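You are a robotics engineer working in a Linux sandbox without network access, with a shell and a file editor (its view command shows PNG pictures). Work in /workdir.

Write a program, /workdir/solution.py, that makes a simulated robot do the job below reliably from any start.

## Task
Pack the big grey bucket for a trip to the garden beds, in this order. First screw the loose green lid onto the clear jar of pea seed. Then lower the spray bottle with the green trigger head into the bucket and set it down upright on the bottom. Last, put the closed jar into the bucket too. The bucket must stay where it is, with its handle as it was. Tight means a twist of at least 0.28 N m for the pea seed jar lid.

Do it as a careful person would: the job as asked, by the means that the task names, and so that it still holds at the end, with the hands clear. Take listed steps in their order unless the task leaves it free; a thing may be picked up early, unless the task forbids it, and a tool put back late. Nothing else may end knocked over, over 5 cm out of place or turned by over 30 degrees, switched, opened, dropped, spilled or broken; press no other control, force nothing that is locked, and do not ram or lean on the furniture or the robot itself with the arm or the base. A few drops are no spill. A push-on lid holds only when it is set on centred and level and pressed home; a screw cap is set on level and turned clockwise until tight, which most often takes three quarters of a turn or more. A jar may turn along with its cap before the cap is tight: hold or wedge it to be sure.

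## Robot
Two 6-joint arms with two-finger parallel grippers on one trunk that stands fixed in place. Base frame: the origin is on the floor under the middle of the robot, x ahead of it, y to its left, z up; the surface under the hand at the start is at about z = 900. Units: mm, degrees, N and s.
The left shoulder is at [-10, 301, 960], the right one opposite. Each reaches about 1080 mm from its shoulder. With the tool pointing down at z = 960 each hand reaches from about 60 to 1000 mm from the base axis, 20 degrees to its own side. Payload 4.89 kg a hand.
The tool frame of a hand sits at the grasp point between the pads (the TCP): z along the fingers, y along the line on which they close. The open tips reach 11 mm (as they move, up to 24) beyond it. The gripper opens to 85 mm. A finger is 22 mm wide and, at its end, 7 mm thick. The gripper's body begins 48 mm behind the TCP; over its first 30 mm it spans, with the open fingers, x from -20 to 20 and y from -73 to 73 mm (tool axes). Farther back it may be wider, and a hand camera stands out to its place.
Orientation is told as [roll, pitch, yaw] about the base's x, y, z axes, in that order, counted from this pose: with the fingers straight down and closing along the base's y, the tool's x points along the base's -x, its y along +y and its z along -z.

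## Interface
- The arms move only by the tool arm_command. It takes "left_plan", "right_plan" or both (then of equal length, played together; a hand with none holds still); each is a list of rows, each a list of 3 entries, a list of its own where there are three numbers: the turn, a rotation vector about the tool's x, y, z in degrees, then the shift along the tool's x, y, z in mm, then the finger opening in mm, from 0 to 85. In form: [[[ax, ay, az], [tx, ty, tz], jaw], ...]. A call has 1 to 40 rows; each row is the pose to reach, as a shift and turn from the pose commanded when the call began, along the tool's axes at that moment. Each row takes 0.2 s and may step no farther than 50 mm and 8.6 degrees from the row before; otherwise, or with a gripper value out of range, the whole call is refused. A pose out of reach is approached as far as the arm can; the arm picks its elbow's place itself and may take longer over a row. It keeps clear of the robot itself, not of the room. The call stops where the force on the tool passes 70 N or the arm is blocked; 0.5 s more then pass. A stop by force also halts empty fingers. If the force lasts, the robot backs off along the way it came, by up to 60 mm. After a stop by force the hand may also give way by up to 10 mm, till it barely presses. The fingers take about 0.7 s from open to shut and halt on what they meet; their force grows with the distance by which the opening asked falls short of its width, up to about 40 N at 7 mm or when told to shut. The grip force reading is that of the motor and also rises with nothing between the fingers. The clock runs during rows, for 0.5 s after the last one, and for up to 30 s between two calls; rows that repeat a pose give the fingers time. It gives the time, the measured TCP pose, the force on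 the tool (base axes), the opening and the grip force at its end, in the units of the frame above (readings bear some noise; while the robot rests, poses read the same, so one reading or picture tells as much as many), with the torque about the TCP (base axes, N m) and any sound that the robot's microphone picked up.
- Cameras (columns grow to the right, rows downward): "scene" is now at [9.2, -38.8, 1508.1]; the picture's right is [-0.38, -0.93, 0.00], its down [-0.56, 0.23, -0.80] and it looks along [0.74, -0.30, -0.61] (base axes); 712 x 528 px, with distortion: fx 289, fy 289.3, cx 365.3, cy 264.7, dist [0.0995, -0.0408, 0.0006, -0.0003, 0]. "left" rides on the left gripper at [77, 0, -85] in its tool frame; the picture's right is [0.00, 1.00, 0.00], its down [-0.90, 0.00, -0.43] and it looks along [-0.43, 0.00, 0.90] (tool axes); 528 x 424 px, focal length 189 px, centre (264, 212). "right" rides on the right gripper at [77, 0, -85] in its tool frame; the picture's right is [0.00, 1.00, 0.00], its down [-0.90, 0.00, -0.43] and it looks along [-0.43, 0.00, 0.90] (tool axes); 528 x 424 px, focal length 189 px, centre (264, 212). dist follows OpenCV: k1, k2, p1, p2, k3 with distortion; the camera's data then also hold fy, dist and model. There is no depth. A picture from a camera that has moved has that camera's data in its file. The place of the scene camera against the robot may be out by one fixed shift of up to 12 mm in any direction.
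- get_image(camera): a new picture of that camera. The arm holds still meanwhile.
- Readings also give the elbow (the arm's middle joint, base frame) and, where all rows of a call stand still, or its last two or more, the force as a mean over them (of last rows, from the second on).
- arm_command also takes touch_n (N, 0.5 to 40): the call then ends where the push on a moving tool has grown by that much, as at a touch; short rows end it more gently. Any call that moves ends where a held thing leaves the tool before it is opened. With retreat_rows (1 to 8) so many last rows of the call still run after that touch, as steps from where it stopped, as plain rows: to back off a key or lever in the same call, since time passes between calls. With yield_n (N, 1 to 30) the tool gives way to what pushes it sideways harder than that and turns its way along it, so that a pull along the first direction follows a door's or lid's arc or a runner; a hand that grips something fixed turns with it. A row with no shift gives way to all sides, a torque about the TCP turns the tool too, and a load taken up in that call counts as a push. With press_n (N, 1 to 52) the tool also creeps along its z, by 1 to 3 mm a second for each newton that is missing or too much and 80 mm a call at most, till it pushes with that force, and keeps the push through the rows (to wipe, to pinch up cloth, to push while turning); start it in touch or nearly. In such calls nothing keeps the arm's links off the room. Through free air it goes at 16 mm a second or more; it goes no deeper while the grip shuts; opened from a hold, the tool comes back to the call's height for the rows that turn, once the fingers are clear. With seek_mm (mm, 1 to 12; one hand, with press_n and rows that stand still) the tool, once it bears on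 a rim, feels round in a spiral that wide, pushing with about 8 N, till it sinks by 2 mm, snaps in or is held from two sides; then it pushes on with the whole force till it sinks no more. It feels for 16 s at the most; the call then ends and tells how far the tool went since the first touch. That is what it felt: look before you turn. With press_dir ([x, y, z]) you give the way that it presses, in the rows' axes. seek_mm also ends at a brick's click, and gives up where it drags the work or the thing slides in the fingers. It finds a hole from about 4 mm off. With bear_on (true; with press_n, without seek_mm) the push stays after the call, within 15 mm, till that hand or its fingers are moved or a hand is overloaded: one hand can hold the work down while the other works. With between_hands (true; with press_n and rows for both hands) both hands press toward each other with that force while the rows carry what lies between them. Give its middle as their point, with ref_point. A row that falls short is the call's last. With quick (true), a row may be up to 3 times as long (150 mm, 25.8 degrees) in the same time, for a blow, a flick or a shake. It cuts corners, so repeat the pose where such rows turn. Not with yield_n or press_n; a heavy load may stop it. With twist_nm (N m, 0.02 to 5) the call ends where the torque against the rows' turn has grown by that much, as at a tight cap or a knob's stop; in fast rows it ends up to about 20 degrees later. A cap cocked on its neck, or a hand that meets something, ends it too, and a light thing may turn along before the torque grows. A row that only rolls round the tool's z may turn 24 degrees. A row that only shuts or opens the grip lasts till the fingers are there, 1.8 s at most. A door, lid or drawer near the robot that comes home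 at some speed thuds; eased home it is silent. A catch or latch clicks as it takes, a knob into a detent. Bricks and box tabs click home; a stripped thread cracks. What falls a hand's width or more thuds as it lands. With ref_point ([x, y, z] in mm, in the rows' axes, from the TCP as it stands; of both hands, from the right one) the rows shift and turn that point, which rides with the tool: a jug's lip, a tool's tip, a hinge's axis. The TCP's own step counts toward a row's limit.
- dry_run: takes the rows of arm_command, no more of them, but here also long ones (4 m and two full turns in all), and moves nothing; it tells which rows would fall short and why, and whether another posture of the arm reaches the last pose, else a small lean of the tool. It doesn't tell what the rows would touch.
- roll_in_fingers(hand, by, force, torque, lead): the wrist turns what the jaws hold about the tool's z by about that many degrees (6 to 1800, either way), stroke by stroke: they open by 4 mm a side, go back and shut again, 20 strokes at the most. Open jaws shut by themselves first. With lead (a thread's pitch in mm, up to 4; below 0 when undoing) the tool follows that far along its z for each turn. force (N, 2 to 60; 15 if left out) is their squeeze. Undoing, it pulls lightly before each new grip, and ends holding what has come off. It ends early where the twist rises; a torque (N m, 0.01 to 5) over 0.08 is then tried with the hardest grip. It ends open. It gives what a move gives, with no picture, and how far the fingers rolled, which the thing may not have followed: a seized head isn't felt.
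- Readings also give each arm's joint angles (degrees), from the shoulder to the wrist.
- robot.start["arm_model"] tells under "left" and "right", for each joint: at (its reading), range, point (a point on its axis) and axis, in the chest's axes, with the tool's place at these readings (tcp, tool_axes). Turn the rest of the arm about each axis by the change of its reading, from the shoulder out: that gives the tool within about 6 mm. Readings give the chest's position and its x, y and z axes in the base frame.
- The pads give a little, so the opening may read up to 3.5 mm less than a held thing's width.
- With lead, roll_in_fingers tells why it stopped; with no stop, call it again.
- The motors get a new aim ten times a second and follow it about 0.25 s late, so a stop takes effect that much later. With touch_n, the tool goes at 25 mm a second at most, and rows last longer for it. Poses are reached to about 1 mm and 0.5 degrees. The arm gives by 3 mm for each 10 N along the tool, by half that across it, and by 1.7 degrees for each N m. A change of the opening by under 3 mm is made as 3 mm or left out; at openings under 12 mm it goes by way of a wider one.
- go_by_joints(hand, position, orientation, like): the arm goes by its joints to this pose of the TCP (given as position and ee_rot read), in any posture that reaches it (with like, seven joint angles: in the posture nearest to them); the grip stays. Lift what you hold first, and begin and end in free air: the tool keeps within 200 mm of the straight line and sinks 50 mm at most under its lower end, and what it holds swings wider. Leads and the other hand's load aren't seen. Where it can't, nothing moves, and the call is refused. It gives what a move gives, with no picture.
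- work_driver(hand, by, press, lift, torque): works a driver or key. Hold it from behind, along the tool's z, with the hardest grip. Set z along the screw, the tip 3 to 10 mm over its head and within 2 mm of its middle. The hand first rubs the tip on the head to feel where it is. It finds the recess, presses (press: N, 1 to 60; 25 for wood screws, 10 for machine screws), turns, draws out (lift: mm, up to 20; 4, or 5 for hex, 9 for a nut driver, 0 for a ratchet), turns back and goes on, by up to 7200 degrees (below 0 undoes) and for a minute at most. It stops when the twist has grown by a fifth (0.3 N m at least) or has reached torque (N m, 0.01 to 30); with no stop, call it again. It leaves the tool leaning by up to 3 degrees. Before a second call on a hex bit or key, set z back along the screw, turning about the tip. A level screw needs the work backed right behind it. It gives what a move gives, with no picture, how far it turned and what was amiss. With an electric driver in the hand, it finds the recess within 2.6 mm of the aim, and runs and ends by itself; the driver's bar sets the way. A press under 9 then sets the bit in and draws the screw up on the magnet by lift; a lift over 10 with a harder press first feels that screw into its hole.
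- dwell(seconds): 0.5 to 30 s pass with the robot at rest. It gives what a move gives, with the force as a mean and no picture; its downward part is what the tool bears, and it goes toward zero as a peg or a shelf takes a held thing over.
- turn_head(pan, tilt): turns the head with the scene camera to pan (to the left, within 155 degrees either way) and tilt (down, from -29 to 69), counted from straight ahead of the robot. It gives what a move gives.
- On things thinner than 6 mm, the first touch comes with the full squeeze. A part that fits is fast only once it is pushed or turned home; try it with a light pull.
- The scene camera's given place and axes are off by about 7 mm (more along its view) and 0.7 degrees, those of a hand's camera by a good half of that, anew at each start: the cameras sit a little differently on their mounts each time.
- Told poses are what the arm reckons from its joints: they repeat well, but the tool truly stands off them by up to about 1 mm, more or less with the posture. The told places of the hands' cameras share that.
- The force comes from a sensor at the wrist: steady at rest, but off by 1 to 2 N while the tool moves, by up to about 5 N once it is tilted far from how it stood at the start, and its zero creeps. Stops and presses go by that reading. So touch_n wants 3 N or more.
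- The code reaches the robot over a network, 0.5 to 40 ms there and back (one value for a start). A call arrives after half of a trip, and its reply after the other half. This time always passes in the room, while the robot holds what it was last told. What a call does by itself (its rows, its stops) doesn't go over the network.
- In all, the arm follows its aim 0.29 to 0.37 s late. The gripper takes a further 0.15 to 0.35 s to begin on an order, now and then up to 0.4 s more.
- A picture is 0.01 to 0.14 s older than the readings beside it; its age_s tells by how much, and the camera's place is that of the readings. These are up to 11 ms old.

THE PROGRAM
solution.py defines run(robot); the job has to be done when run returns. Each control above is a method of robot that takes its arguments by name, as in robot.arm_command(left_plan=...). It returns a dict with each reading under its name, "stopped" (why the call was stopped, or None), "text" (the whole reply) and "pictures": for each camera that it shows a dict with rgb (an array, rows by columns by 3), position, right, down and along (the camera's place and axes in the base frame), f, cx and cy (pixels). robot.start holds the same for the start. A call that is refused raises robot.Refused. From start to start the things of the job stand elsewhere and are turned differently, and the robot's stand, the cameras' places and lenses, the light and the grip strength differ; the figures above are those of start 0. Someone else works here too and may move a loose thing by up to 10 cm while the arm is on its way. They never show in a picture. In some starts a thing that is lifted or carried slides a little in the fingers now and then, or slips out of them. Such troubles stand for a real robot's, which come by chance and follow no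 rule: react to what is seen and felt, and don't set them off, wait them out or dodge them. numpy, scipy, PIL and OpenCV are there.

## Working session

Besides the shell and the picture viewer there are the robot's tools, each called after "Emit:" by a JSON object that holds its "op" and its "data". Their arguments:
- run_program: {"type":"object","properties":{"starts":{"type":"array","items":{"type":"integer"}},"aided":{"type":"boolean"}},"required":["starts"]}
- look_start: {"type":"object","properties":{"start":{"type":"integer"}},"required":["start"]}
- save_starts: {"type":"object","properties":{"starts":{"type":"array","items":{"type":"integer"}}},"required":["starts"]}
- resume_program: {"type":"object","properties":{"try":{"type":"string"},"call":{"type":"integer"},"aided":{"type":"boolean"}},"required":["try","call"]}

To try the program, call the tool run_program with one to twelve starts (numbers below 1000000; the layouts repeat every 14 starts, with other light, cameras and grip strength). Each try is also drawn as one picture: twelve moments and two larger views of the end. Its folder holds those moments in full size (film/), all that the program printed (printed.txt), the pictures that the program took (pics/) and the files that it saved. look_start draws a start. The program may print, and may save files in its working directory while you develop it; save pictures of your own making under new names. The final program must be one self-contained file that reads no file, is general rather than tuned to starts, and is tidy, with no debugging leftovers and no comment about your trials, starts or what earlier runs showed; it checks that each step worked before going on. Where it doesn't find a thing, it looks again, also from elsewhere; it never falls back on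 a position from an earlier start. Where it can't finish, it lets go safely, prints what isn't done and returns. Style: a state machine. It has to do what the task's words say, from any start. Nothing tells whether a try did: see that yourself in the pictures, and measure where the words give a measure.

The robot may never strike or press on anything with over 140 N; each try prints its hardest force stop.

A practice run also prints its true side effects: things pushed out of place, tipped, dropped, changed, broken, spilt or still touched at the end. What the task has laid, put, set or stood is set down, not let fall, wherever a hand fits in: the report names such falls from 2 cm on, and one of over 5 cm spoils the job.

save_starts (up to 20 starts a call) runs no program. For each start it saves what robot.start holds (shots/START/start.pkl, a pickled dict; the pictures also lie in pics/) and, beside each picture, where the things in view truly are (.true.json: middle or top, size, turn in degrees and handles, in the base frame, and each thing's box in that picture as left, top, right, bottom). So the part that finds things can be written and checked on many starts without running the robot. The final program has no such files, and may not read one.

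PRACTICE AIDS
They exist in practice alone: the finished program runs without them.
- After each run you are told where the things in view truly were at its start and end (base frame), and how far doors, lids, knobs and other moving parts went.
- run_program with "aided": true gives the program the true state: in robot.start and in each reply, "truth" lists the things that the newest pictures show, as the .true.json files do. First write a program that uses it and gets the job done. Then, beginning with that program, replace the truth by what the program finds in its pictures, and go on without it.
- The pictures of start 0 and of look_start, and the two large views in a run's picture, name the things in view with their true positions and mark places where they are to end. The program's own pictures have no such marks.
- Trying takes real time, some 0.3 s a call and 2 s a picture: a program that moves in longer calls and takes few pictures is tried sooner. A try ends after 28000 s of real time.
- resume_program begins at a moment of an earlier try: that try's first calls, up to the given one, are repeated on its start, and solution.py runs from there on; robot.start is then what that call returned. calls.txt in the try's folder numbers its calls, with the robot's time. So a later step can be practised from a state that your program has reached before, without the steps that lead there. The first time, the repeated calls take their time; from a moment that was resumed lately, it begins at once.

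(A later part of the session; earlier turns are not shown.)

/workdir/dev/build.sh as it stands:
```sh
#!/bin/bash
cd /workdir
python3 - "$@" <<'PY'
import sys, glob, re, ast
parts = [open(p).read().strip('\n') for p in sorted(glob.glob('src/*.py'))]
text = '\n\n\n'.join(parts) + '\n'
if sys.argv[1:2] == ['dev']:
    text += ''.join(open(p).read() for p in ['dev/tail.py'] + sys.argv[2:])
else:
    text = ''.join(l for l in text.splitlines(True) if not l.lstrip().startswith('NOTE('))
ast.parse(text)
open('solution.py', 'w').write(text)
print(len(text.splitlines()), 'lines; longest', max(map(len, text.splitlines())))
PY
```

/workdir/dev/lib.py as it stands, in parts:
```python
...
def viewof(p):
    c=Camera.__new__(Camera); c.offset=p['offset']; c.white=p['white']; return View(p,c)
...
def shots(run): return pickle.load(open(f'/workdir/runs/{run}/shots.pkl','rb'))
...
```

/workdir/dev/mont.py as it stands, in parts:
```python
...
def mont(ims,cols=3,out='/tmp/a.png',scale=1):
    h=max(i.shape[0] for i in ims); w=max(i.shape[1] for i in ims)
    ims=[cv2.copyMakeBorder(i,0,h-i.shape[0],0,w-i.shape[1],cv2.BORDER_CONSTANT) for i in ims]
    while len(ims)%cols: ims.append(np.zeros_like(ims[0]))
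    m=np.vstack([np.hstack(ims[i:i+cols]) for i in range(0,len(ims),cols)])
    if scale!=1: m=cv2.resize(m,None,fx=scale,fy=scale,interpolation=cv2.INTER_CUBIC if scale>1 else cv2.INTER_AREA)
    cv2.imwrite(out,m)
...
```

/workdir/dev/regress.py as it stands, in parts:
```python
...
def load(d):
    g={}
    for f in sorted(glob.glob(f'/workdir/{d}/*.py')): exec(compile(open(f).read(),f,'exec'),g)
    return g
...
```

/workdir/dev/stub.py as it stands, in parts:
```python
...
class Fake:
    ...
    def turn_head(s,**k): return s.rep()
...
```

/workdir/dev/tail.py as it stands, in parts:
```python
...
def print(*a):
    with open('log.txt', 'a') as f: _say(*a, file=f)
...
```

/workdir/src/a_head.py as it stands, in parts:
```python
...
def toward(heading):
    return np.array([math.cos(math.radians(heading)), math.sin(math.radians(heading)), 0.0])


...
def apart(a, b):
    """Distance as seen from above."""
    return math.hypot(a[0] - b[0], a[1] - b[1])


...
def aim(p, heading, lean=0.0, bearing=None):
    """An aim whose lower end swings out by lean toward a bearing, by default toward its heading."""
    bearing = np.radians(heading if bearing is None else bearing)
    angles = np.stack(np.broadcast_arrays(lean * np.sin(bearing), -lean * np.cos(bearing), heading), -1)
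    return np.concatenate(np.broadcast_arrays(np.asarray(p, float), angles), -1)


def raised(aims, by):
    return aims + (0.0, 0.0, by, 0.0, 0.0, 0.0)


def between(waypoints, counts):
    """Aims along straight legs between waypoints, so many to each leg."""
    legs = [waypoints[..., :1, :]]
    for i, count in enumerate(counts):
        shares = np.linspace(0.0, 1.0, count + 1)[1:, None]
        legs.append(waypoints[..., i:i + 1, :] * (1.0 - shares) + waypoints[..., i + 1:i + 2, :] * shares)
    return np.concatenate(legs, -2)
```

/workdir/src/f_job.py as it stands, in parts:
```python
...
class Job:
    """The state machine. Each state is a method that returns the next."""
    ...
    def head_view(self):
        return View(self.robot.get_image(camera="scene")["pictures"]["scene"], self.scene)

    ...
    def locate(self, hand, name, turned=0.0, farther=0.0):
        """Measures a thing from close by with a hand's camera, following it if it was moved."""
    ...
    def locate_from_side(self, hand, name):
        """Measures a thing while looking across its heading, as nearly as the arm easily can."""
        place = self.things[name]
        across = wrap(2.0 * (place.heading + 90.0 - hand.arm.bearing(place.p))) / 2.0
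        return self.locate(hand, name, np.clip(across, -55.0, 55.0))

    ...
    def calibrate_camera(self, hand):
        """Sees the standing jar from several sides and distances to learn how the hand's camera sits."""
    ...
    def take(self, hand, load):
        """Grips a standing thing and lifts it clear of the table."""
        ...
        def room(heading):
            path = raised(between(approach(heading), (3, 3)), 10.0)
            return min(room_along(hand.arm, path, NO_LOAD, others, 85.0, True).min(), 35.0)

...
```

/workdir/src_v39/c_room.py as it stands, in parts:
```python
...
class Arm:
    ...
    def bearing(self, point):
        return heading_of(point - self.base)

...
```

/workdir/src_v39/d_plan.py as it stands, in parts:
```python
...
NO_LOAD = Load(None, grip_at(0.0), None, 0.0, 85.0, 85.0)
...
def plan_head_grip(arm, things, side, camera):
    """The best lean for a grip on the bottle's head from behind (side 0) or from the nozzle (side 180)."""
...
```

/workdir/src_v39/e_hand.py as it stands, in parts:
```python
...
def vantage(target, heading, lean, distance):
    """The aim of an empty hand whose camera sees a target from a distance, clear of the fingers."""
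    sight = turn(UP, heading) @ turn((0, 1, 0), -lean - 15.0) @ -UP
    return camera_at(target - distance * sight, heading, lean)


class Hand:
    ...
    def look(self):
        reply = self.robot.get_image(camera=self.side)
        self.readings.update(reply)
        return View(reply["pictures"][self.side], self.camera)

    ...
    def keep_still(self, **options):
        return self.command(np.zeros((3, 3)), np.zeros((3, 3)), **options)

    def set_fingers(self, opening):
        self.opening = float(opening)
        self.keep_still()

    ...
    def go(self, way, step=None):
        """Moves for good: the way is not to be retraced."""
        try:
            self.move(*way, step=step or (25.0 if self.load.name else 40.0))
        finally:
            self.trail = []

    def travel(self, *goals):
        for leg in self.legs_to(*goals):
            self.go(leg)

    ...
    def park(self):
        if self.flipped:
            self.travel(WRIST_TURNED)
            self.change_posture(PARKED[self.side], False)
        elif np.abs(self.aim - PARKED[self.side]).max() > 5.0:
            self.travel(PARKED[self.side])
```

```bash
cd /workdir && cp solution.py dev/final_v39.py && python3 - <<'E'
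import cv2,numpy as np,json
d='runs/039_start206/pics/'
ims=[]
for n in ['122_scene','136_right','138_right','160_right','163_right','165_right']:
    im=cv2.imread(d+n+'.png'); j=json.load(open(d+n+'.json')); print(n,j['position'],j['along'])
    if 'scene' in n: im=cv2.resize(im[220:432,250:514],(528,424),interpolation=cv2.INTER_CUBIC)
    cv2.putText(im,n,(5,20),0,0.7,(0,255,255),2); ims.append(im)
cv2.imwrite('pics/f206b.png',np.vstack([np.hstack(ims[:3]),np.hstack(ims[3:])]))
E
cat dev/stub.py; cat dev/mont.py; python3 - <<'E'
import json,glob
for f in sorted(glob.glob('/workdir/shots/1/pics/*.true.json'))[:3]:
    for t in json.load(open(f))['things']:
        if 'mister' in t['name']: print(t)
E
```

```text
122_scene [14.7, -17.6, 1506.8] [0.7759, -0.1355, -0.6161]
136_right [583.7, -199.9, 1391.4] [0.6488, -0.0027, -0.761]
138_right [523.5, 0.1, 1391.0] [0.6487, -0.0023, -0.761]
160_right [419.8, -50.5, 1188.4] [0.2977, 0.3059, -0.9043]
163_right [558.6, -73.0, 1384.3] [0.6786, 0.4666, -0.5673]
165_right [291.1, -104.6, 1266.6] [0.4214, 0.575, -0.7012]
"""Kinematic stand-in for the robot with perfect sight: checks the planning only."""
exec(open('/workdir/dev/lib.py').read())
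import traceback
LIDS=dict(enumerate([(600,180),(600,180),(650,230),(600,180),(600,230),(600,230),(600,280),(650,280),(600,180),(550,230),(550,280),(550,230),(600,180),(550,280)]))
class Refused(Exception): pass
class Fake:
    Refused=Refused
    def __init__(s,start,T):
        s.start=start; s.T=T; s.n=0; s.t=0; s.job=None; s.worst={}
        s.arm={h:Arm(start,h) for h in ('left','right')}; s.flip=dict(left=False,right=False); s.gap=dict(left=85.,right=85.)
        s.tool={h:Place(np.array(start[h+'_position']),Rotation.from_euler('xyz',start[h+'_ee_rot'],degrees=True).as_matrix()@FINGERS_DOWN) for h in s.arm}
        s.held=dict(left=None,right=None); s.twist=0; s.turned=0
    def rep(s,stopped=None):
        r=dict(stopped=stopped,text='',pictures=s.start['pictures']); s.n+=1
        for h,t in s.tool.items():
            r[h+'_position']=t.p.tolist(); r[h+'_ee_rot']=Rotation.from_matrix(t.R@FINGERS_DOWN).as_euler('xyz',degrees=True).tolist()
            r[h+'_finger_gap']=s.gap[h]; r[h+'_joint angles']=s.arm[h].solve(t,s.flip[h])[0].tolist()
            r[h+'_wrist_torque']=[0,0,s.twist*(-1 if h=='right' else 1)]; r[h+'_wrist_force']=[0,0,0]
        return r
    def get_image(s,camera): return s.rep()
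    def turn_head(s,**k): return s.rep()
    def go_by_joints(s,hand,position,orientation,like):
        s.tool[hand]=Place(np.array(position),Rotation.from_euler('xyz',orientation,degrees=True).as_matrix()@FINGERS_DOWN); s.flip[hand]=like[5]<0; return s.rep()
    def arm_command(s,left_plan=None,right_plan=None,**k):
        h='left' if left_plan else 'right'; rows=left_plan or right_plan; t0=s.tool[h]; assert len(rows)<=40
        pa=0; pw=np.zeros(3); pd=np.zeros(3); q0=s.arm[h].solve(t0,s.flip[h])[0]
        for w,d,g in rows:
            assert np.linalg.norm(np.subtract(d,pd))<=50 and np.linalg.norm(np.subtract(w,pw))<=8.6,(w,pw,d,pd); pw,pd=w,d; s.t+=0.2
            t=t0.then(Place(np.array(d),turn(w,1.0))); q,spare,_=s.arm[h].solve(t,s.flip[h])
            if spare<0 or abs(q[6])>175 or abs(q[6]-q0[6])>90: return s.rep()
            q0=q; s.tool[h]=t
            if s.held[h]:
                name,grip=s.held[h]; s.T[name]=t.then(grip.inverse())
                if 'ref_point' in k:
                    da=np.linalg.norm(w)-pa; pa=np.linalg.norm(w); s.turned+=da; s.tool[h]=Place(t.p-UP*0.011*da,t.R); t0=Place(t0.p-UP*0.011*da,t0.R)
                    s.twist=max(0,s.turned-250)*0.019; s.T['lid']=standing(*s.T['jar'].p[:2],991.6)
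                    if s.twist>k.get('twist_nm',9): return s.rep('the torque grew')
                elif 'touch_n' in k:
                    floor=994.5 if name=='lid' and apart(s.T['lid'].p,s.T['jar'].p)<30 else 904 if apart(s.T[name].p,s.T['bucket'].p)<100 else 934 if s.T[name].tilt>45 else 900
                    if s.T[name].p[2]<floor+0.5: return s.rep('touch')
            if g>0: s.gap[h]=g; s.held[h]=None
            elif s.gap[h] not in (57.,24.,67.6,67.):
                name=min([n for n in s.T if n!='bucket'],key=lambda n:apart(s.T[n].p,t.p)+(0 if n!='lid' else 5 if h=='right' or s.twist else -5))
                if s.flip[h]: s.gap[h]=67.6
                else: s.gap[h]=24. if name=='bottle' else 67. if name=='jar' and s.T[name].local(t.p)[2]<85 else 57.; s.held[h]=(name,s.T[name].inverse().then(t))
                if name=='jar' and not s.flip[h]: s.T.pop('lid',None)
        return s.rep()
def NOTE(tag,*a):
    if tag=='state': F.state=a[0]
    if tag=='plan': F.plans.append([round(float(x),1) if isinstance(x,float) else x for x in a if not isinstance(x,np.ndarray)])
    if VERBOSE and tag not in('in hand','twist'): print('  ',tag,*[x for x in a if not isinstance(x,Job)])
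def _find(self,name,view,*a,**k):
    P=F.T[name]
    if P.tilt>45: return Sighting(place_of(aim(at_height(P.p,934),heading_of(P.R[:,2]),-90.)),1.0,view,None)
    return Sighting(standing(*P.p,P.heading if name=='bottle' else self.things[name].heading if name in self.things else 0),1.0,view,None)
Job.find=_find
View.__init__=lambda s,p,c: None
View.adjust=lambda s,e,p,f,k: p
View.fit=lambda s,sh,g,*a: Sighting(g,1.0,s,None)
Camera.__init__=lambda s,p: None
def is_hollow(l): return False
def calibrate(c,S): return S[-1].place
def find_in_hand(view,tool,grip,*a): return Sighting(grip,1.0,view,None)
View.without=lambda s,*a: s
def trial(s,jitter=0,seed=0,verbose=False):
    global F,VERBOSE; VERBOSE=verbose
    T=layout(s); T['lid']=standing(*LIDS.get(s%14,(600,180))); rng=np.random.default_rng(seed*100+s); what=''
    if jitter:
        R=dict(jar=34,lid=29,bottle=57,bucket=150)
        while True:
            n=rng.choice(['jar','bottle','lid','jar','bottle','bucket'][:5+(jitter>1)]); d=rng.uniform(50,100)*toward(rng.uniform(0,360)); p=T[n].p+d
            if p[0]>385 and all(apart(p,T[m].p)>R[n]+R[m]+25 for m in T if m!=n): break
        T[n]=standing(*p,T[n].heading+rng.uniform(-40,40)); what=f'{n} {p[:2]}'
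    F=Fake(start_of(s),T); F.plans=[]; job=Job(F); t=time.time()
    global print
    F.said=[]; _p=print; print=lambda *a,**k: (F.said.append(' '.join(map(str,a))), verbose and _p(*a))
    try: job.run(); res=' | '.join(F.said[:4])[:300] if not verbose and len(F.said)>1 else ''
    except Exception: res=F.state+' '+' '.join(l.strip() for l in traceback.format_exc().split('\n')[-14:] if l.startswith(('    self','    hand','Trouble','Ass','    sight')))[-260:] if not verbose else traceback.format_exc()
    print=_p
    print(s,seed,what,'calls',F.n,'cpu',round(time.time()-t),F.plans,res,flush=True)
if __name__=='__main__':
    if len(sys.argv)>4: trial(*map(int,sys.argv[1:4]),True)
    else:
        for seed in range(int(sys.argv[3])):
            for s in range(int(sys.argv[1]),14,2): trial(s,int(sys.argv[2]),seed)
import sys,cv2,numpy as np,pickle
def mont(ims,cols=3,out='/tmp/a.png',scale=1):
    h=max(i.shape[0] for i in ims); w=max(i.shape[1] for i in ims)
    ims=[cv2.copyMakeBorder(i,0,h-i.shape[0],0,w-i.shape[1],cv2.BORDER_CONSTANT) for i in ims]
    while len(ims)%cols: ims.append(np.zeros_like(ims[0]))
    m=np.vstack([np.hstack(ims[i:i+cols]) for i in range(0,len(ims),cols)])
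    if scale!=1: m=cv2.resize(m,None,fx=scale,fy=scale,interpolation=cv2.INTER_CUBIC if scale>1 else cv2.INTER_AREA)
    cv2.imwrite(out,m)
if __name__=='__main__':
    S=pickle.load(open(sys.argv[1]+'/shots.pkl','rb'))
    idx=[int(a) for a in sys.argv[2].split(',')]
    mont([S[i]['rgb'][...,::-1] for i in idx],int(sys.argv[3]) if len(sys.argv)>3 else 3,scale=float(sys.argv[4]) if len(sys.argv)>4 else 1)
{'name': 'plant mister', 'centre': [567.0, -329.0, 1012.0], 'size': [94.0, 74.0, 225.0], 'yaw': 77.0, 'tilt': 0, 'foot_top_z': [900.0, 1125.0], 'box': [19, 212, 128, 276]}
{'name': 'plant mister trigger', 'centre': [560.0, -360.0, 1078.0], 'handles': [[559.0, -363.0, 1074.0]], 'moves': 'turns', 'axis': [0.98, -0.22, 0.0], 'pivot': [560.0, -358.0, 1103.0], 'now': -0.0, 'shut_open': [0.0, 20.0], 'box': [35, 246, 59, 259]}
{'name': 'plant mister', 'centre': [567.0, -329.0, 1012.0], 'size': [94.0, 74.0, 225.0], 'yaw': 77.0, 'tilt': 0, 'foot_top_z': [900.0, 1125.0], 'box': [197, 215, 233, 281]}
{'name': 'plant mister trigger', 'centre': [560.0, -360.0, 1078.0], 'handles': [[559.0, -363.0, 1074.0]], 'moves': 'turns', 'axis': [0.98, -0.22, 0.0], 'pivot': [560.0, -358.0, 1103.0], 'now': -0.0, 'shut_open': [0.0, 20.0]}
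{'name': 'plant mister', 'centre': [567.0, -329.0, 1012.0], 'size': [94.0, 74.0, 225.0], 'yaw': 77.0, 'tilt': 0, 'foot_top_z': [900.0, 1125.0], 'box': [405, 202, 453, 282]}
{'name': 'plant mister trigger', 'centre': [560.0, -360.0, 1078.0], 'handles': [[559.0, -363.0, 1074.0]], 'moves': 'turns', 'axis': [0.98, -0.22, 0.0], 'pivot': [560.0, -358.0, 1103.0], 'now': -0.0, 'shut_open': [0.0, 20.0], 'box': [440, 214, 446, 230]}
```

View /workdir/pics/f206b.png

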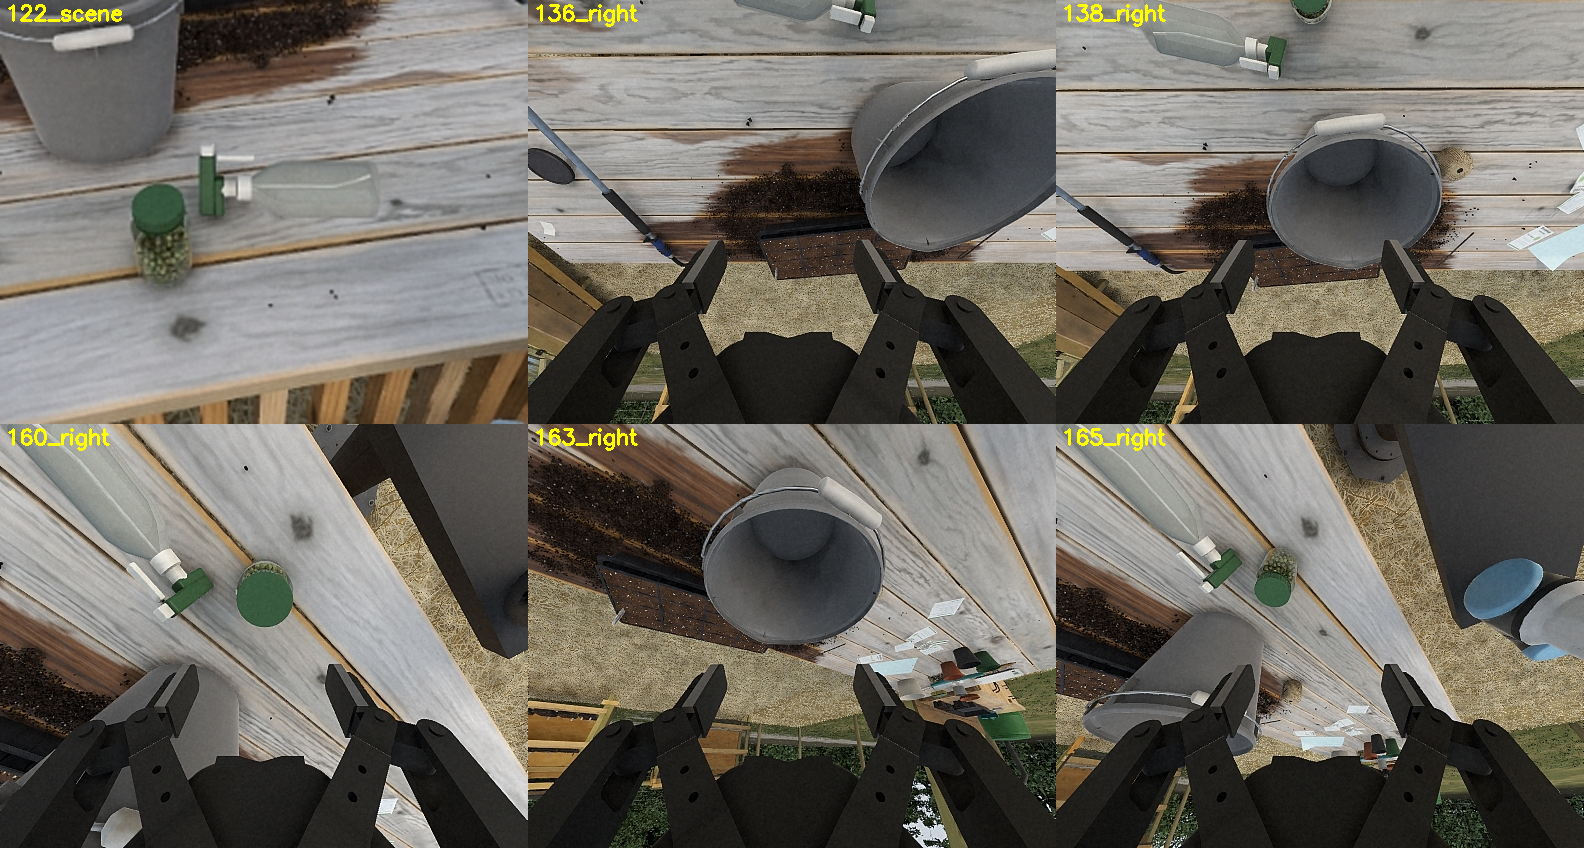

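```bash
cd /workdir && cat > dev/fault_tip.py <<'E'

_rng = np.random.default_rng(); _done = set()
def _tip(self):
    hand = self.right
    self.locate_from_side(hand, "bottle")
    plan = max((plan_head_grip(hand.arm, self.things, side, 180) for side in (0, 180)), key=lambda p: p.room)
    self.take(hand, plan.load)
    here = hand.aim
    for k in range(300):
        b = _rng.uniform(0, 360); p = here[:3] + np.r_[_rng.uniform(-100, 20), _rng.uniform(-30, 100), 40]
        goal = aim(p, here[5] + _rng.uniform(-30, 30), _rng.uniform(33, 42), b + 180)
        line = [p + k * toward(b) for k in (0, 80, 160, 230)]
        if all(410 < q[0] < 850 and -560 < q[1] and apart(q, self.things['bucket'].p) > 175 and apart(q, self.things['jar'].p) > 90 for q in line) \
           and hand.room(between(np.array([raised(here, 40), goal]), (8,))).min() > 10: break
    else: print('no injection'); return
    hand.go([raised(here, 40), goal]); hand.set_fingers(85); hand.keep_still(); hand.load = NO_LOAD
    print('INJECTED tip toward', b, goal); self.things.pop('bottle')
    hand.travel(*[raised(hand.aim, by) for by in (100, 60, 30)]); hand.park()
E
cat > dev/fault_tip_look.py <<'E'

def measure(self):
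    self.calibrate_camera(self.right); self.locate(self.right, 'bucket'); _tip(self)
    for pan, tilt in ((-10, 38), (-30, 42)):
        self.robot.turn_head(pan=pan, tilt=tilt); self.head_view()
    t = _S.truth['bottle']; print('TRUE', t); c = np.array(t['centre']); hand = self.right
    for turned, lean, far in ((0, 0, 300), (60, 15, 230), (-60, 15, 230), (0, 0, 200)):
        h = hand.arm.bearing(c) + turned
        try: hand.travel(*[vantage(c, h + a, lean, far + m) for m in (0, 70) for a in (0, 25, -25)]); hand.look()
        except Trouble as e: print(e)
    print('TRUE', _S.truth['bottle'])
Job.measure = measure
E
dev/build.sh dev dev/fault_tip.py dev/fault_tip_look.py
```

```text
1640 lines; longest 298
```

Emit:
{"op": "run_program", "data": {"starts": [0,1,2,3,4,5,6,7,8,9,10,11], "aided": true}}

```text
start 0: the program ran to its end; ended at 91 s after 43 calls; force stops 0; side effects: mister was dropped, not set down; picture: runs/040_start0/film.png
truly, at the start (base frame, mm): pea seed jar middle [421.0, -9.0, 951.0], turned -154.0 degrees; plant mister middle [838.0, -470.0, 1012.0], turned -44.0 degrees; bucket middle [801.0, -117.0, 1032.0], turned -8.0 degrees
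truly, at the end (base frame, mm): pea seed jar middle [421.0, -9.0, 951.0], turned -154.0 degrees; plant mister middle [621.0, -579.0, 932.0], turned 64.0 degrees; bucket middle [801.0, -117.0, 1032.0], turned -8.0 degrees; plant mister trigger middle [550.0, -574.0, 915.0], turned to -0.0 degrees (shut 0.0, open 20.0); watering wand middle [863.0, -839.0, 958.0], turned -90.0 degrees; bucket handle middle [782.0, -249.0, 1138.0], turned to 93.0 degrees (shut 93.0, open -93.0)
truly, parts that move: bucket handle turns from 93 (shut) to -93 (open) degrees: 93 at the start, 93 to 93 on the way, 93 at the end; plant mister trigger turns from 0 (shut) to 20 (open) degrees: -0 at the start, -0 to -0 on the way, -0 at the end

start 1: the program ran to its end; ended at 92 s after 41 calls; force stops 0; side effects: mister is still touched; picture: runs/040_start1/film.png
truly, at the start (base frame, mm): pea seed jar middle [413.0, -43.0, 951.0], turned -114.0 degrees; plant mister middle [567.0, -329.0, 1012.0], turned 77.0 degrees; bucket middle [834.0, 75.0, 1032.0], turned -1.0 degrees; plant mister trigger middle [560.0, -360.0, 1078.0], turned to -0.0 degrees (shut 0.0, open 20.0)
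truly, at the end (base frame, mm): pea seed jar middle [413.0, -43.0, 951.0], turned -114.0 degrees; plant mister middle [592.0, -316.0, 1013.0], turned 107.0 degrees; bucket middle [834.0, 75.0, 1032.0], turned -1.0 degrees; plant mister trigger middle [602.0, -346.0, 1078.0], turned to -0.0 degrees (shut 0.0, open 20.0); bucket handle middle [833.0, -58.0, 1138.0], turned to 93.0 degrees (shut 93.0, open -93.0)
truly, parts that move: plant mister trigger turns from 0 (shut) to 20 (open) degrees: -0 at the start, -0 to -0 on the way, -0 at the end; bucket handle turns from 93 (shut) to -93 (open) degrees: 93 at the start, 93 to 93 on the way, 93 at the end

start 2: the program ran to its end; ended at 94 s after 44 calls; force stops 0; side effects: mister was dropped, not set down; picture: runs/040_start2/film.png
truly, at the start (base frame, mm): pea seed jar middle [637.0, 13.0, 951.0], turned -99.0 degrees; plant mister middle [617.0, -273.0, 1012.0], turned 100.0 degrees; bucket middle [850.0, -191.0, 1032.0], turned -90.0 degrees; plant mister trigger middle [622.0, -304.0, 1078.0], turned to -0.0 degrees (shut 0.0, open 20.0)
truly, at the end (base frame, mm): pea seed jar middle [637.0, 13.0, 951.0], turned -99.0 degrees; plant mister middle [632.0, -350.0, 938.0], turned 128.0 degrees; bucket middle [850.0, -191.0, 1032.0], turned -90.0 degrees; plant mister trigger middle [675.0, -403.0, 913.0], turned to -0.0 degrees (shut 0.0, open 20.0); bucket handle middle [717.0, -191.0, 1138.0], turned to 93.0 degrees (shut 93.0, open -93.0)
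truly, parts that move: plant mister trigger turns from 0 (shut) to 20 (open) degrees: -0 at the start, -0 to -0 on the way, -0 at the end; bucket handle turns from 93 (shut) to -93 (open) degrees: 93 at the start, 93 to 93 on the way, 93 at the end

start 3: the program ran to its end; ended at 107 s after 51 calls; force stops 0; side effects: none; picture: runs/040_start3/film.png
truly, at the start (base frame, mm): pea seed jar middle [530.0, -154.0, 951.0], turned -130.0 degrees; plant mister middle [683.0, -319.0, 1012.0], turned -76.0 degrees; bucket middle [768.0, -79.0, 1032.0], turned 14.0 degrees; plant mister trigger middle [676.0, -289.0, 1078.0], turned to -0.0 degrees (shut 0.0, open 20.0)
truly, at the end (base frame, mm): pea seed jar middle [530.0, -154.0, 951.0], turned -130.0 degrees; plant mister middle [675.0, -287.0, 1012.0], turned -92.0 degrees; bucket middle [768.0, -79.0, 1032.0], turned 14.0 degrees; plant mister trigger middle [676.0, -255.0, 1078.0], turned to -0.0 degrees (shut 0.0, open 20.0); bucket handle middle [801.0, -208.0, 1138.0], turned to 93.0 degrees (shut 93.0, open -93.0)
truly, parts that move: plant mister trigger turns from 0 (shut) to 20 (open) degrees: -0 at the start, -0 to -0 on the way, -0 at the end; bucket handle turns from 93 (shut) to -93 (open) degrees: 93 at the start, 93 to 93 on the way, 93 at the end

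start 4: the program ran to its end; ended at 95 s after 45 calls; force stops 0; side effects: none; picture: runs/040_start4/film.png
truly, at the start (base frame, mm): pea seed jar middle [400.0, -33.0, 951.0], turned -38.0 degrees; plant mister middle [760.0, -568.0, 1012.0], turned -74.0 degrees; bucket middle [779.0, -114.0, 1032.0], turned 166.0 degrees
truly, at the end (base frame, mm): pea seed jar middle [400.0, -33.0, 951.0], turned -38.0 degrees; plant mister middle [709.0, -435.0, 1012.0], turned -128.0 degrees; bucket middle [779.0, -114.0, 1032.0], turned 166.0 degrees; plant mister trigger middle [728.0, -411.0, 1078.0], turned to -0.0 degrees (shut 0.0, open 20.0); watering wand middle [863.0, -789.0, 958.0], turned -90.0 degrees
truly, parts that move: plant mister trigger turns from 0 (shut) to 20 (open) degrees: -0 at the start, -0 to -0 on the way, -0 at the end; bucket handle turns from 93 (shut) to -93 (open) degrees: 93 at the start, 93 to 93 on the way, 93 at the end; wand valve turns from 0 (shut) to 90 (open) degrees: -0 at the start, -0 to -0 on the way, -0 at the end

start 5: the program ran to its end; ended at 108 s after 49 calls; force stops 0; side effects: none; picture: runs/040_start5/film.png
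truly, at the start (base frame, mm): pea seed jar middle [557.0, 127.0, 951.0], turned -76.0 degrees; plant mister middle [517.0, -338.0, 1012.0], turned -111.0 degrees; bucket middle [774.0, 2.0, 1032.0], turned 0.0 degrees; plant mister trigger middle [528.0, -308.0, 1078.0], turned to -0.0 degrees (shut 0.0, open 20.0)
truly, at the end (base frame, mm): pea seed jar middle [557.0, 127.0, 951.0], turned -76.0 degrees; plant mister middle [539.0, -305.0, 1012.0], turned -146.0 degrees; bucket middle [774.0, 2.0, 1032.0], turned 0.0 degrees; plant mister trigger middle [565.0, -287.0, 1078.0], turned to -0.0 degrees (shut 0.0, open 20.0); bucket handle middle [773.0, -131.0, 1138.0], turned to 93.0 degrees (shut 93.0, open -93.0)
truly, parts that move: plant mister trigger turns from 0 (shut) to 20 (open) degrees: -0 at the start, -0 to -0 on the way, -0 at the end; bucket handle turns from 93 (shut) to -93 (open) degrees: 93 at the start, 93 to 93 on the way, 93 at the end

start 6: the program ran to its end; ended at 96 s after 44 calls; force stops 0; side effects: none; picture: runs/040_start6/film.png
truly, at the start (base frame, mm): pea seed jar middle [488.0, 49.0, 951.0], turned 6.0 degrees; plant mister middle [502.0, -278.0, 1012.0], turned 50.0 degrees; bucket middle [763.0, 18.0, 1032.0], turned 38.0 degrees; plant mister trigger middle [482.0, -302.0, 1078.0], turned to -0.0 degrees (shut 0.0, open 20.0)
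truly, at the end (base frame, mm): pea seed jar middle [488.0, 49.0, 951.0], turned 6.0 degrees; plant mister middle [421.0, -296.0, 1012.0], turned 53.0 degrees; bucket middle [763.0, 18.0, 1032.0], turned 38.0 degrees; plant mister trigger middle [402.0, -322.0, 1078.0], turned to -0.0 degrees (shut 0.0, open 20.0); bucket handle middle [845.0, -86.0, 1138.0], turned to 93.0 degrees (shut 93.0, open -93.0)
truly, parts that move: plant mister trigger turns from 0 (shut) to 20 (open) degrees: -0 at the start, -0 to -0 on the way, -0 at the end; bucket handle turns from 93 (shut) to -93 (open) degrees: 93 at the start, 93 to 93 on the way, 93 at the end

start 7: the program ran to its end; ended at 96 s after 45 calls; force stops 0; side effects: mister was dropped, not set down; picture: runs/040_start7/film.png
truly, at the start (base frame, mm): pea seed jar middle [540.0, -66.0, 951.0], turned 50.0 degrees; plant mister middle [737.0, -463.0, 1012.0], turned -23.0 degrees; bucket middle [782.0, -72.0, 1032.0], turned -94.0 degrees; bucket handle middle [650.0, -63.0, 1138.0], turned to 93.0 degrees (shut 93.0, open -93.0)
truly, at the end (base frame, mm): pea seed jar middle [540.0, -66.0, 951.0], turned 50.0 degrees; plant mister middle [534.0, -433.0, 947.0], turned 67.0 degrees; bucket middle [782.0, -72.0, 1032.0], turned -94.0 degrees; plant mister trigger middle [472.0, -411.0, 978.0], turned to -0.0 degrees (shut 0.0, open 20.0); bucket handle middle [650.0, -63.0, 1138.0], turned to 93.0 degrees (shut 93.0, open -93.0); watering wand middle [913.0, -739.0, 958.0], turned -90.0 degrees
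truly, parts that move: bucket handle turns from 93 (shut) to -93 (open) degrees: 93 at the start, 93 to 93 on the way, 93 at the end; plant mister trigger turns from 0 (shut) to 20 (open) degrees: -0 at the start, -0 to -0 on the way, -0 at the end

start 8: the program ran to its end; ended at 100 s after 47 calls; force stops 0; side effects: mister was dropped, not set down; picture: runs/040_start8/film.png
truly, at the start (base frame, mm): pea seed jar middle [388.0, -61.0, 951.0], turned 116.0 degrees; plant mister middle [659.0, -403.0, 1012.0], turned -132.0 degrees; bucket middle [841.0, -50.0, 1032.0], turned -90.0 degrees; bucket handle middle [708.0, -50.0, 1138.0], turned to 93.0 degrees (shut 93.0, open -93.0)
truly, at the end (base frame, mm): pea seed jar middle [387.0, -61.0, 951.0], turned 116.0 degrees; plant mister middle [468.0, -163.0, 935.0], turned -1.0 degrees; bucket middle [841.0, -50.0, 1032.0], turned -90.0 degrees; plant mister trigger middle [438.0, -97.0, 930.0], turned to -0.0 degrees (shut 0.0, open 20.0); bucket handle middle [708.0, -50.0, 1138.0], turned to 93.0 degrees (shut 93.0, open -93.0); pea seed jar lid middle [600.0, 180.0, 907.0], turned -90.0 degrees
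truly, parts that move: bucket handle turns from 93 (shut) to -93 (open) degrees: 93 at the start, 93 to 93 on the way, 93 at the end; plant mister trigger turns from 0 (shut) to 20 (open) degrees: -0 at the start, -0 to -0 on the way, -0 at the end

start 9: the program ran to its end; ended at 95 s after 43 calls; force stops 0; side effects: none; picture: runs/040_start9/film.png
truly, at the start (base frame, mm): pea seed jar middle [522.0, -118.0, 951.0], turned 119.0 degrees; plant mister middle [866.0, -534.0, 1012.0], turned 122.0 degrees; bucket middle [774.0, -88.0, 1032.0], turned 91.0 degrees
truly, at the end (base frame, mm): pea seed jar middle [522.0, -118.0, 951.0], turned 119.0 degrees; plant mister middle [844.0, -487.0, 1012.0], turned 117.0 degrees; bucket middle [774.0, -88.0, 1032.0], turned 91.0 degrees; plant mister trigger middle [858.0, -515.0, 1078.0], turned to -0.0 degrees (shut 0.0, open 20.0); watering wand middle [813.0, -789.0, 958.0], turned -90.0 degrees; wand valve middle [1097.0, -757.0, 954.0], turned to -0.0 degrees (shut 0.0, open 90.0); cabbage label middle [1235.0, -312.0, 990.0], turned -81.0 degrees
truly, parts that move: plant mister trigger turns from 0 (shut) to 20 (open) degrees: -0 at the start, -0 to -0 on the way, -0 at the end; wand valve turns from 0 (shut) to 90 (open) degrees: -0 at the start, -0 to -0 on the way, -0 at the end; bucket handle turns from 93 (shut) to -93 (open) degrees: 93 at the start, 93 to 93 on the way, 93 at the end

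start 10: the program ran to its end; ended at 102 s after 46 calls; force stops 0; side effects: none; picture: runs/040_start10/film.png
truly, at the start (base frame, mm): pea seed jar middle [452.0, -11.0, 951.0], turned 100.0 degrees; plant mister middle [514.0, -344.0, 1012.0], turned -146.0 degrees; bucket middle [739.0, 56.0, 1032.0], turned -83.0 degrees; bucket handle middle [607.0, 41.0, 1138.0], turned to 93.0 degrees (shut 93.0, open -93.0); plant mister trigger middle [540.0, -327.0, 1078.0], turned to -0.0 degrees (shut 0.0, open 20.0)
truly, at the end (base frame, mm): pea seed jar middle [452.0, -11.0, 951.0], turned 100.0 degrees; plant mister middle [452.0, -250.0, 1012.0], turned -156.0 degrees; bucket middle [739.0, 56.0, 1032.0], turned -83.0 degrees; plant mister trigger middle [481.0, -237.0, 1078.0], turned to -0.0 degrees (shut 0.0, open 20.0); bucket handle middle [607.0, 41.0, 1138.0], turned to 93.0 degrees (shut 93.0, open -93.0)
truly, parts that move: bucket handle turns from 93 (shut) to -93 (open) degrees: 93 at the start, 93 to 93 on the way, 93 at the end; plant mister trigger turns from 0 (shut) to 20 (open) degrees: -0 at the start, -0 to -0 on the way, -0 at the end

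start 11: the program ran to its end; ended at 102 s after 46 calls; force stops 0; side effects: mister is still touched; picture: runs/040_start11/film.png
truly, at the start (base frame, mm): pea seed jar middle [434.0, -73.0, 951.0], turned 4.0 degrees; plant mister middle [771.0, -430.0, 1012.0], turned -101.0 degrees; bucket middle [679.0, -87.0, 1032.0], turned 63.0 degrees
truly, at the end (base frame, mm): pea seed jar middle [434.0, -73.0, 951.0], turned 4.0 degrees; plant mister middle [753.0, -381.0, 1015.0], turned -84.0 degrees; bucket middle [679.0, -87.0, 1032.0], turned 63.0 degrees; plant mister trigger middle [756.0, -349.0, 1080.0], turned to -0.0 degrees (shut 0.0, open 20.0); bucket handle middle [797.0, -147.0, 1138.0], turned to 93.0 degrees (shut 93.0, open -93.0)
truly, parts that move: bucket handle turns from 93 (shut) to -93 (open) degrees: 93 at the start, 93 to 93 on the way, 93 at the end; plant mister trigger turns from 0 (shut) to 20 (open) degrees: -0 at the start, -0 to -0 on the way, -0 at the end
```

```bash
cd /workdir && cat > dev/fb.py <<'E'
exec(open('/workdir/dev/lib.py').read())
ims=[]
for s in (0,2,7,8):
    S=shots(f'040_start{s}')
    for p in S[-5:-1]:
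        im=p['rgb'][...,::-1]
        if p['cam']=='scene': im=im[100:524,100:628]
        ims.append(cv2.resize(im,None,fx=0.8,fy=0.8,interpolation=cv2.INTER_AREA))
mont(ims,4,'pics/fb.png')
E
python3 dev/fb.py; grep -h "TRUE\|INJ" runs/040_start{0,2,7,8}/log.txt
```

```text
INJECTED tip toward 158.31065482139905 [ 840.2 -479.5  964.7  -14.   -35.3  127.9]
TRUE {'name': 'plant mister', 'centre': [621.0, -579.0, 932.0], 'size': [94.0, 74.0, 225.0], 'yaw': 64.0, 'tilt': 90, 'foot_top_z': [875.0, 988.0]}
TRUE {'name': 'plant mister', 'centre': [621.0, -579.0, 932.0], 'size': [94.0, 74.0, 225.0], 'yaw': 64.0, 'tilt': 90, 'foot_top_z': [875.0, 988.0]}
INJECTED tip toward 310.64061901329774 [ 538.5 -231.2  964.7   28.7   24.6  -57.1]
TRUE {'name': 'plant mister', 'centre': [632.0, -350.0, 938.0], 'size': [94.0, 74.0, 225.0], 'yaw': 128.0, 'tilt': 84, 'foot_top_z': [880.0, 995.0]}
TRUE {'name': 'plant mister', 'centre': [632.0, -350.0, 938.0], 'size': [94.0, 74.0, 225.0], 'yaw': 128.0, 'tilt': 84, 'foot_top_z': [880.0, 995.0]}
INJECTED tip toward 159.5784958987541 [ 720.9 -419.   963.3  -14.   -37.7  127.8]
TRUE {'name': 'plant mister', 'centre': [534.0, -433.0, 947.0], 'size': [94.0, 74.0, 225.0], 'yaw': 67.0, 'tilt': 90, 'foot_top_z': [896.0, 998.0]}
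TRUE {'name': 'plant mister', 'centre': [534.0, -433.0, 947.0], 'size': [94.0, 74.0, 225.0], 'yaw': 67.0, 'tilt': 90, 'foot_top_z': [896.0, 998.0]}
INJECTED tip toward 88.14501780784528 [ 646.  -312.2  964.9  -36.4    1.2   74.7]
TRUE {'name': 'plant mister', 'centre': [468.0, -163.0, 935.0], 'size': [94.0, 74.0, 225.0], 'yaw': -1.0, 'tilt': 90, 'foot_top_z': [891.0, 979.0]}
TRUE {'name': 'plant mister', 'centre': [468.0, -163.0, 935.0], 'size': [94.0, 74.0, 225.0], 'yaw': -1.0, 'tilt': 90, 'foot_top_z': [891.0, 979.0]}
```

View /workdir/pics/fb.png

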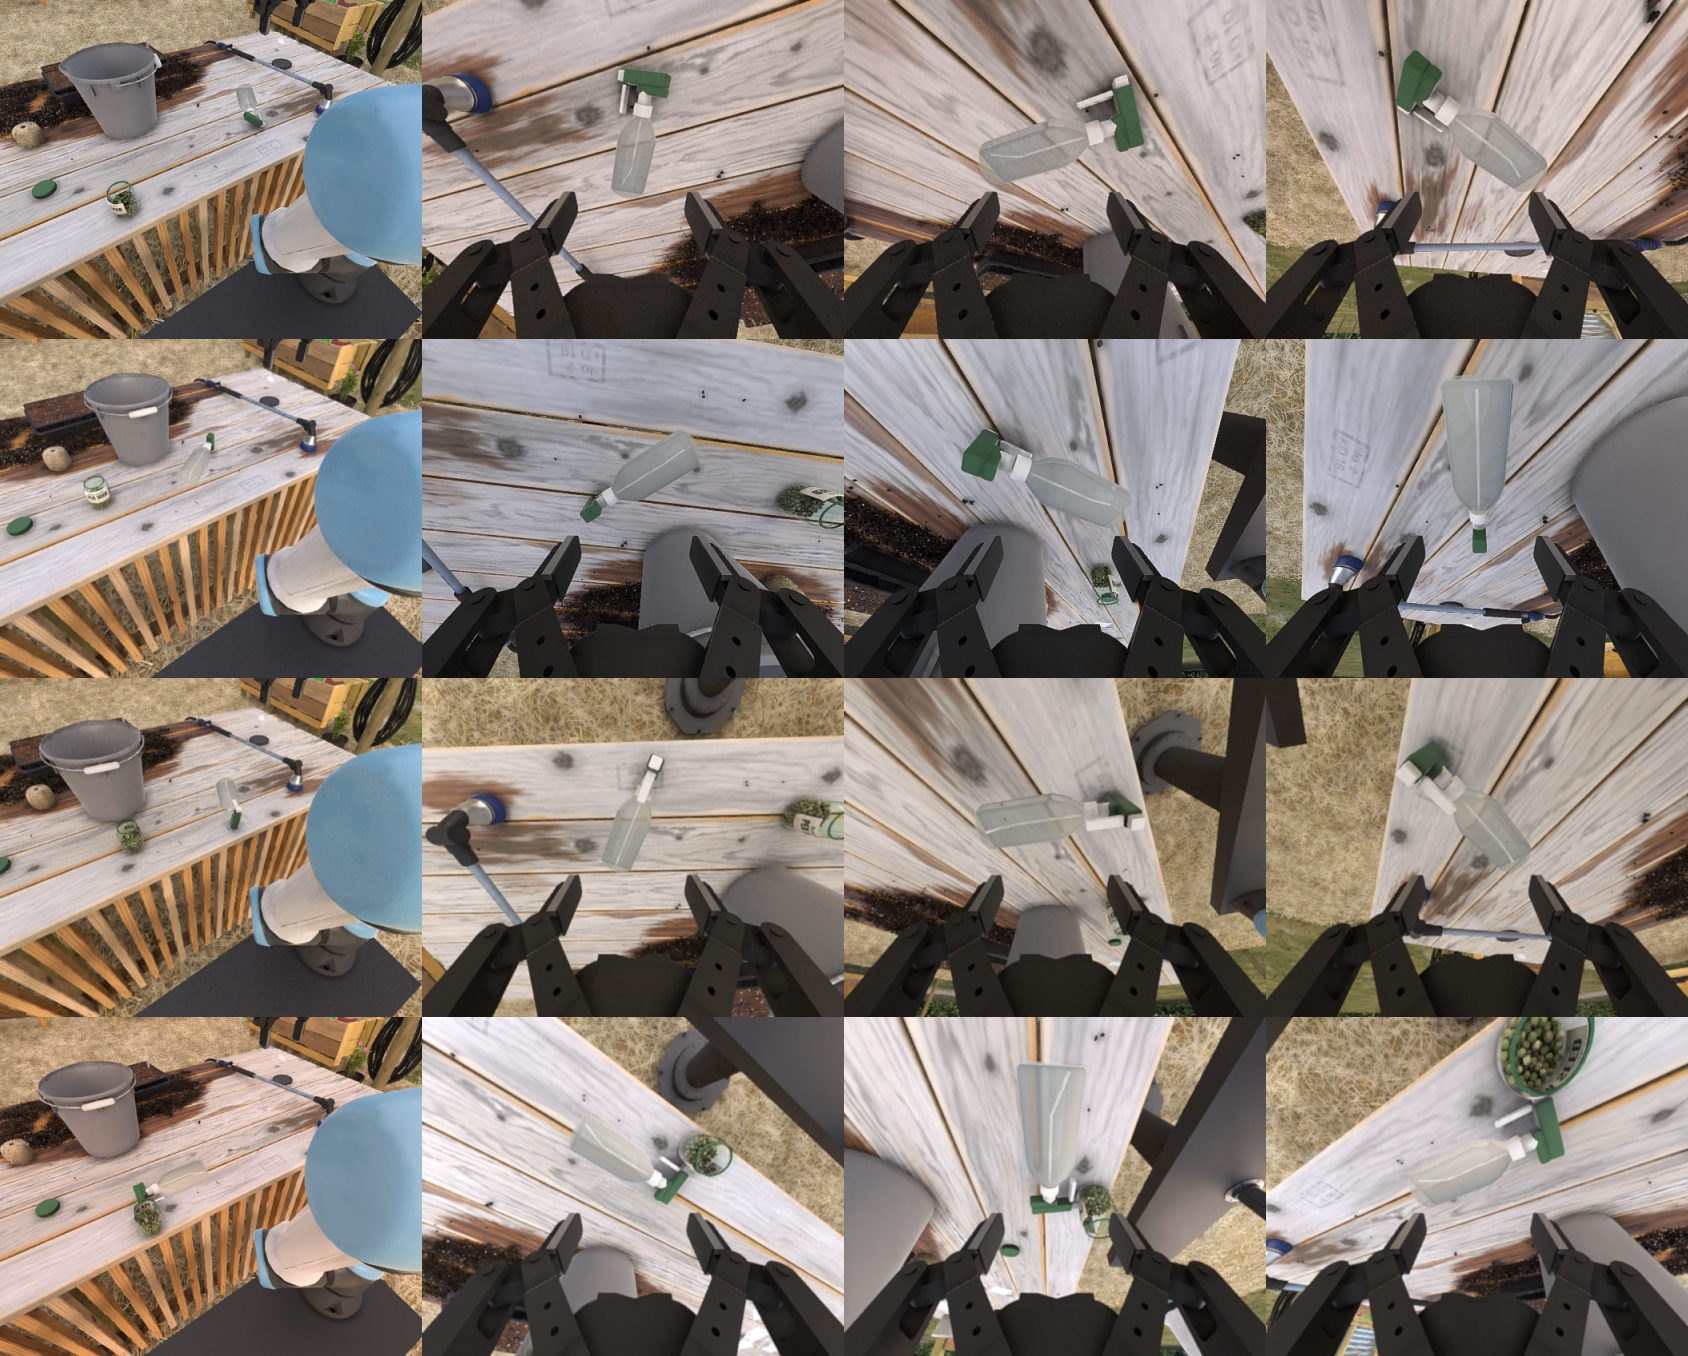

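```bash
cd /workdir && cat > dev/fb.py <<'E'
exec(open('/workdir/dev/lib.py').read())
ims=[]
for s in (0,2,7,8):
    S=shots(f'040_start{s}')
    for p in S[-5:-1]:
        v=viewof(p); t=cv2.GaussianBlur(v.rgb,(0,0),1.2)@np.array([-0.5,1,-0.5],np.float32)
        im=np.clip(128+t*2500,0,255).astype(np.uint8)
        if p['cam']=='scene': im=im[100:524,100:628]
        ims.append(cv2.resize(im,None,fx=0.8,fy=0.8,interpolation=cv2.INTER_AREA))
mont(ims,4,'pics/fb.png')
E
python3 dev/fb.py
```

```text
(no output)
```

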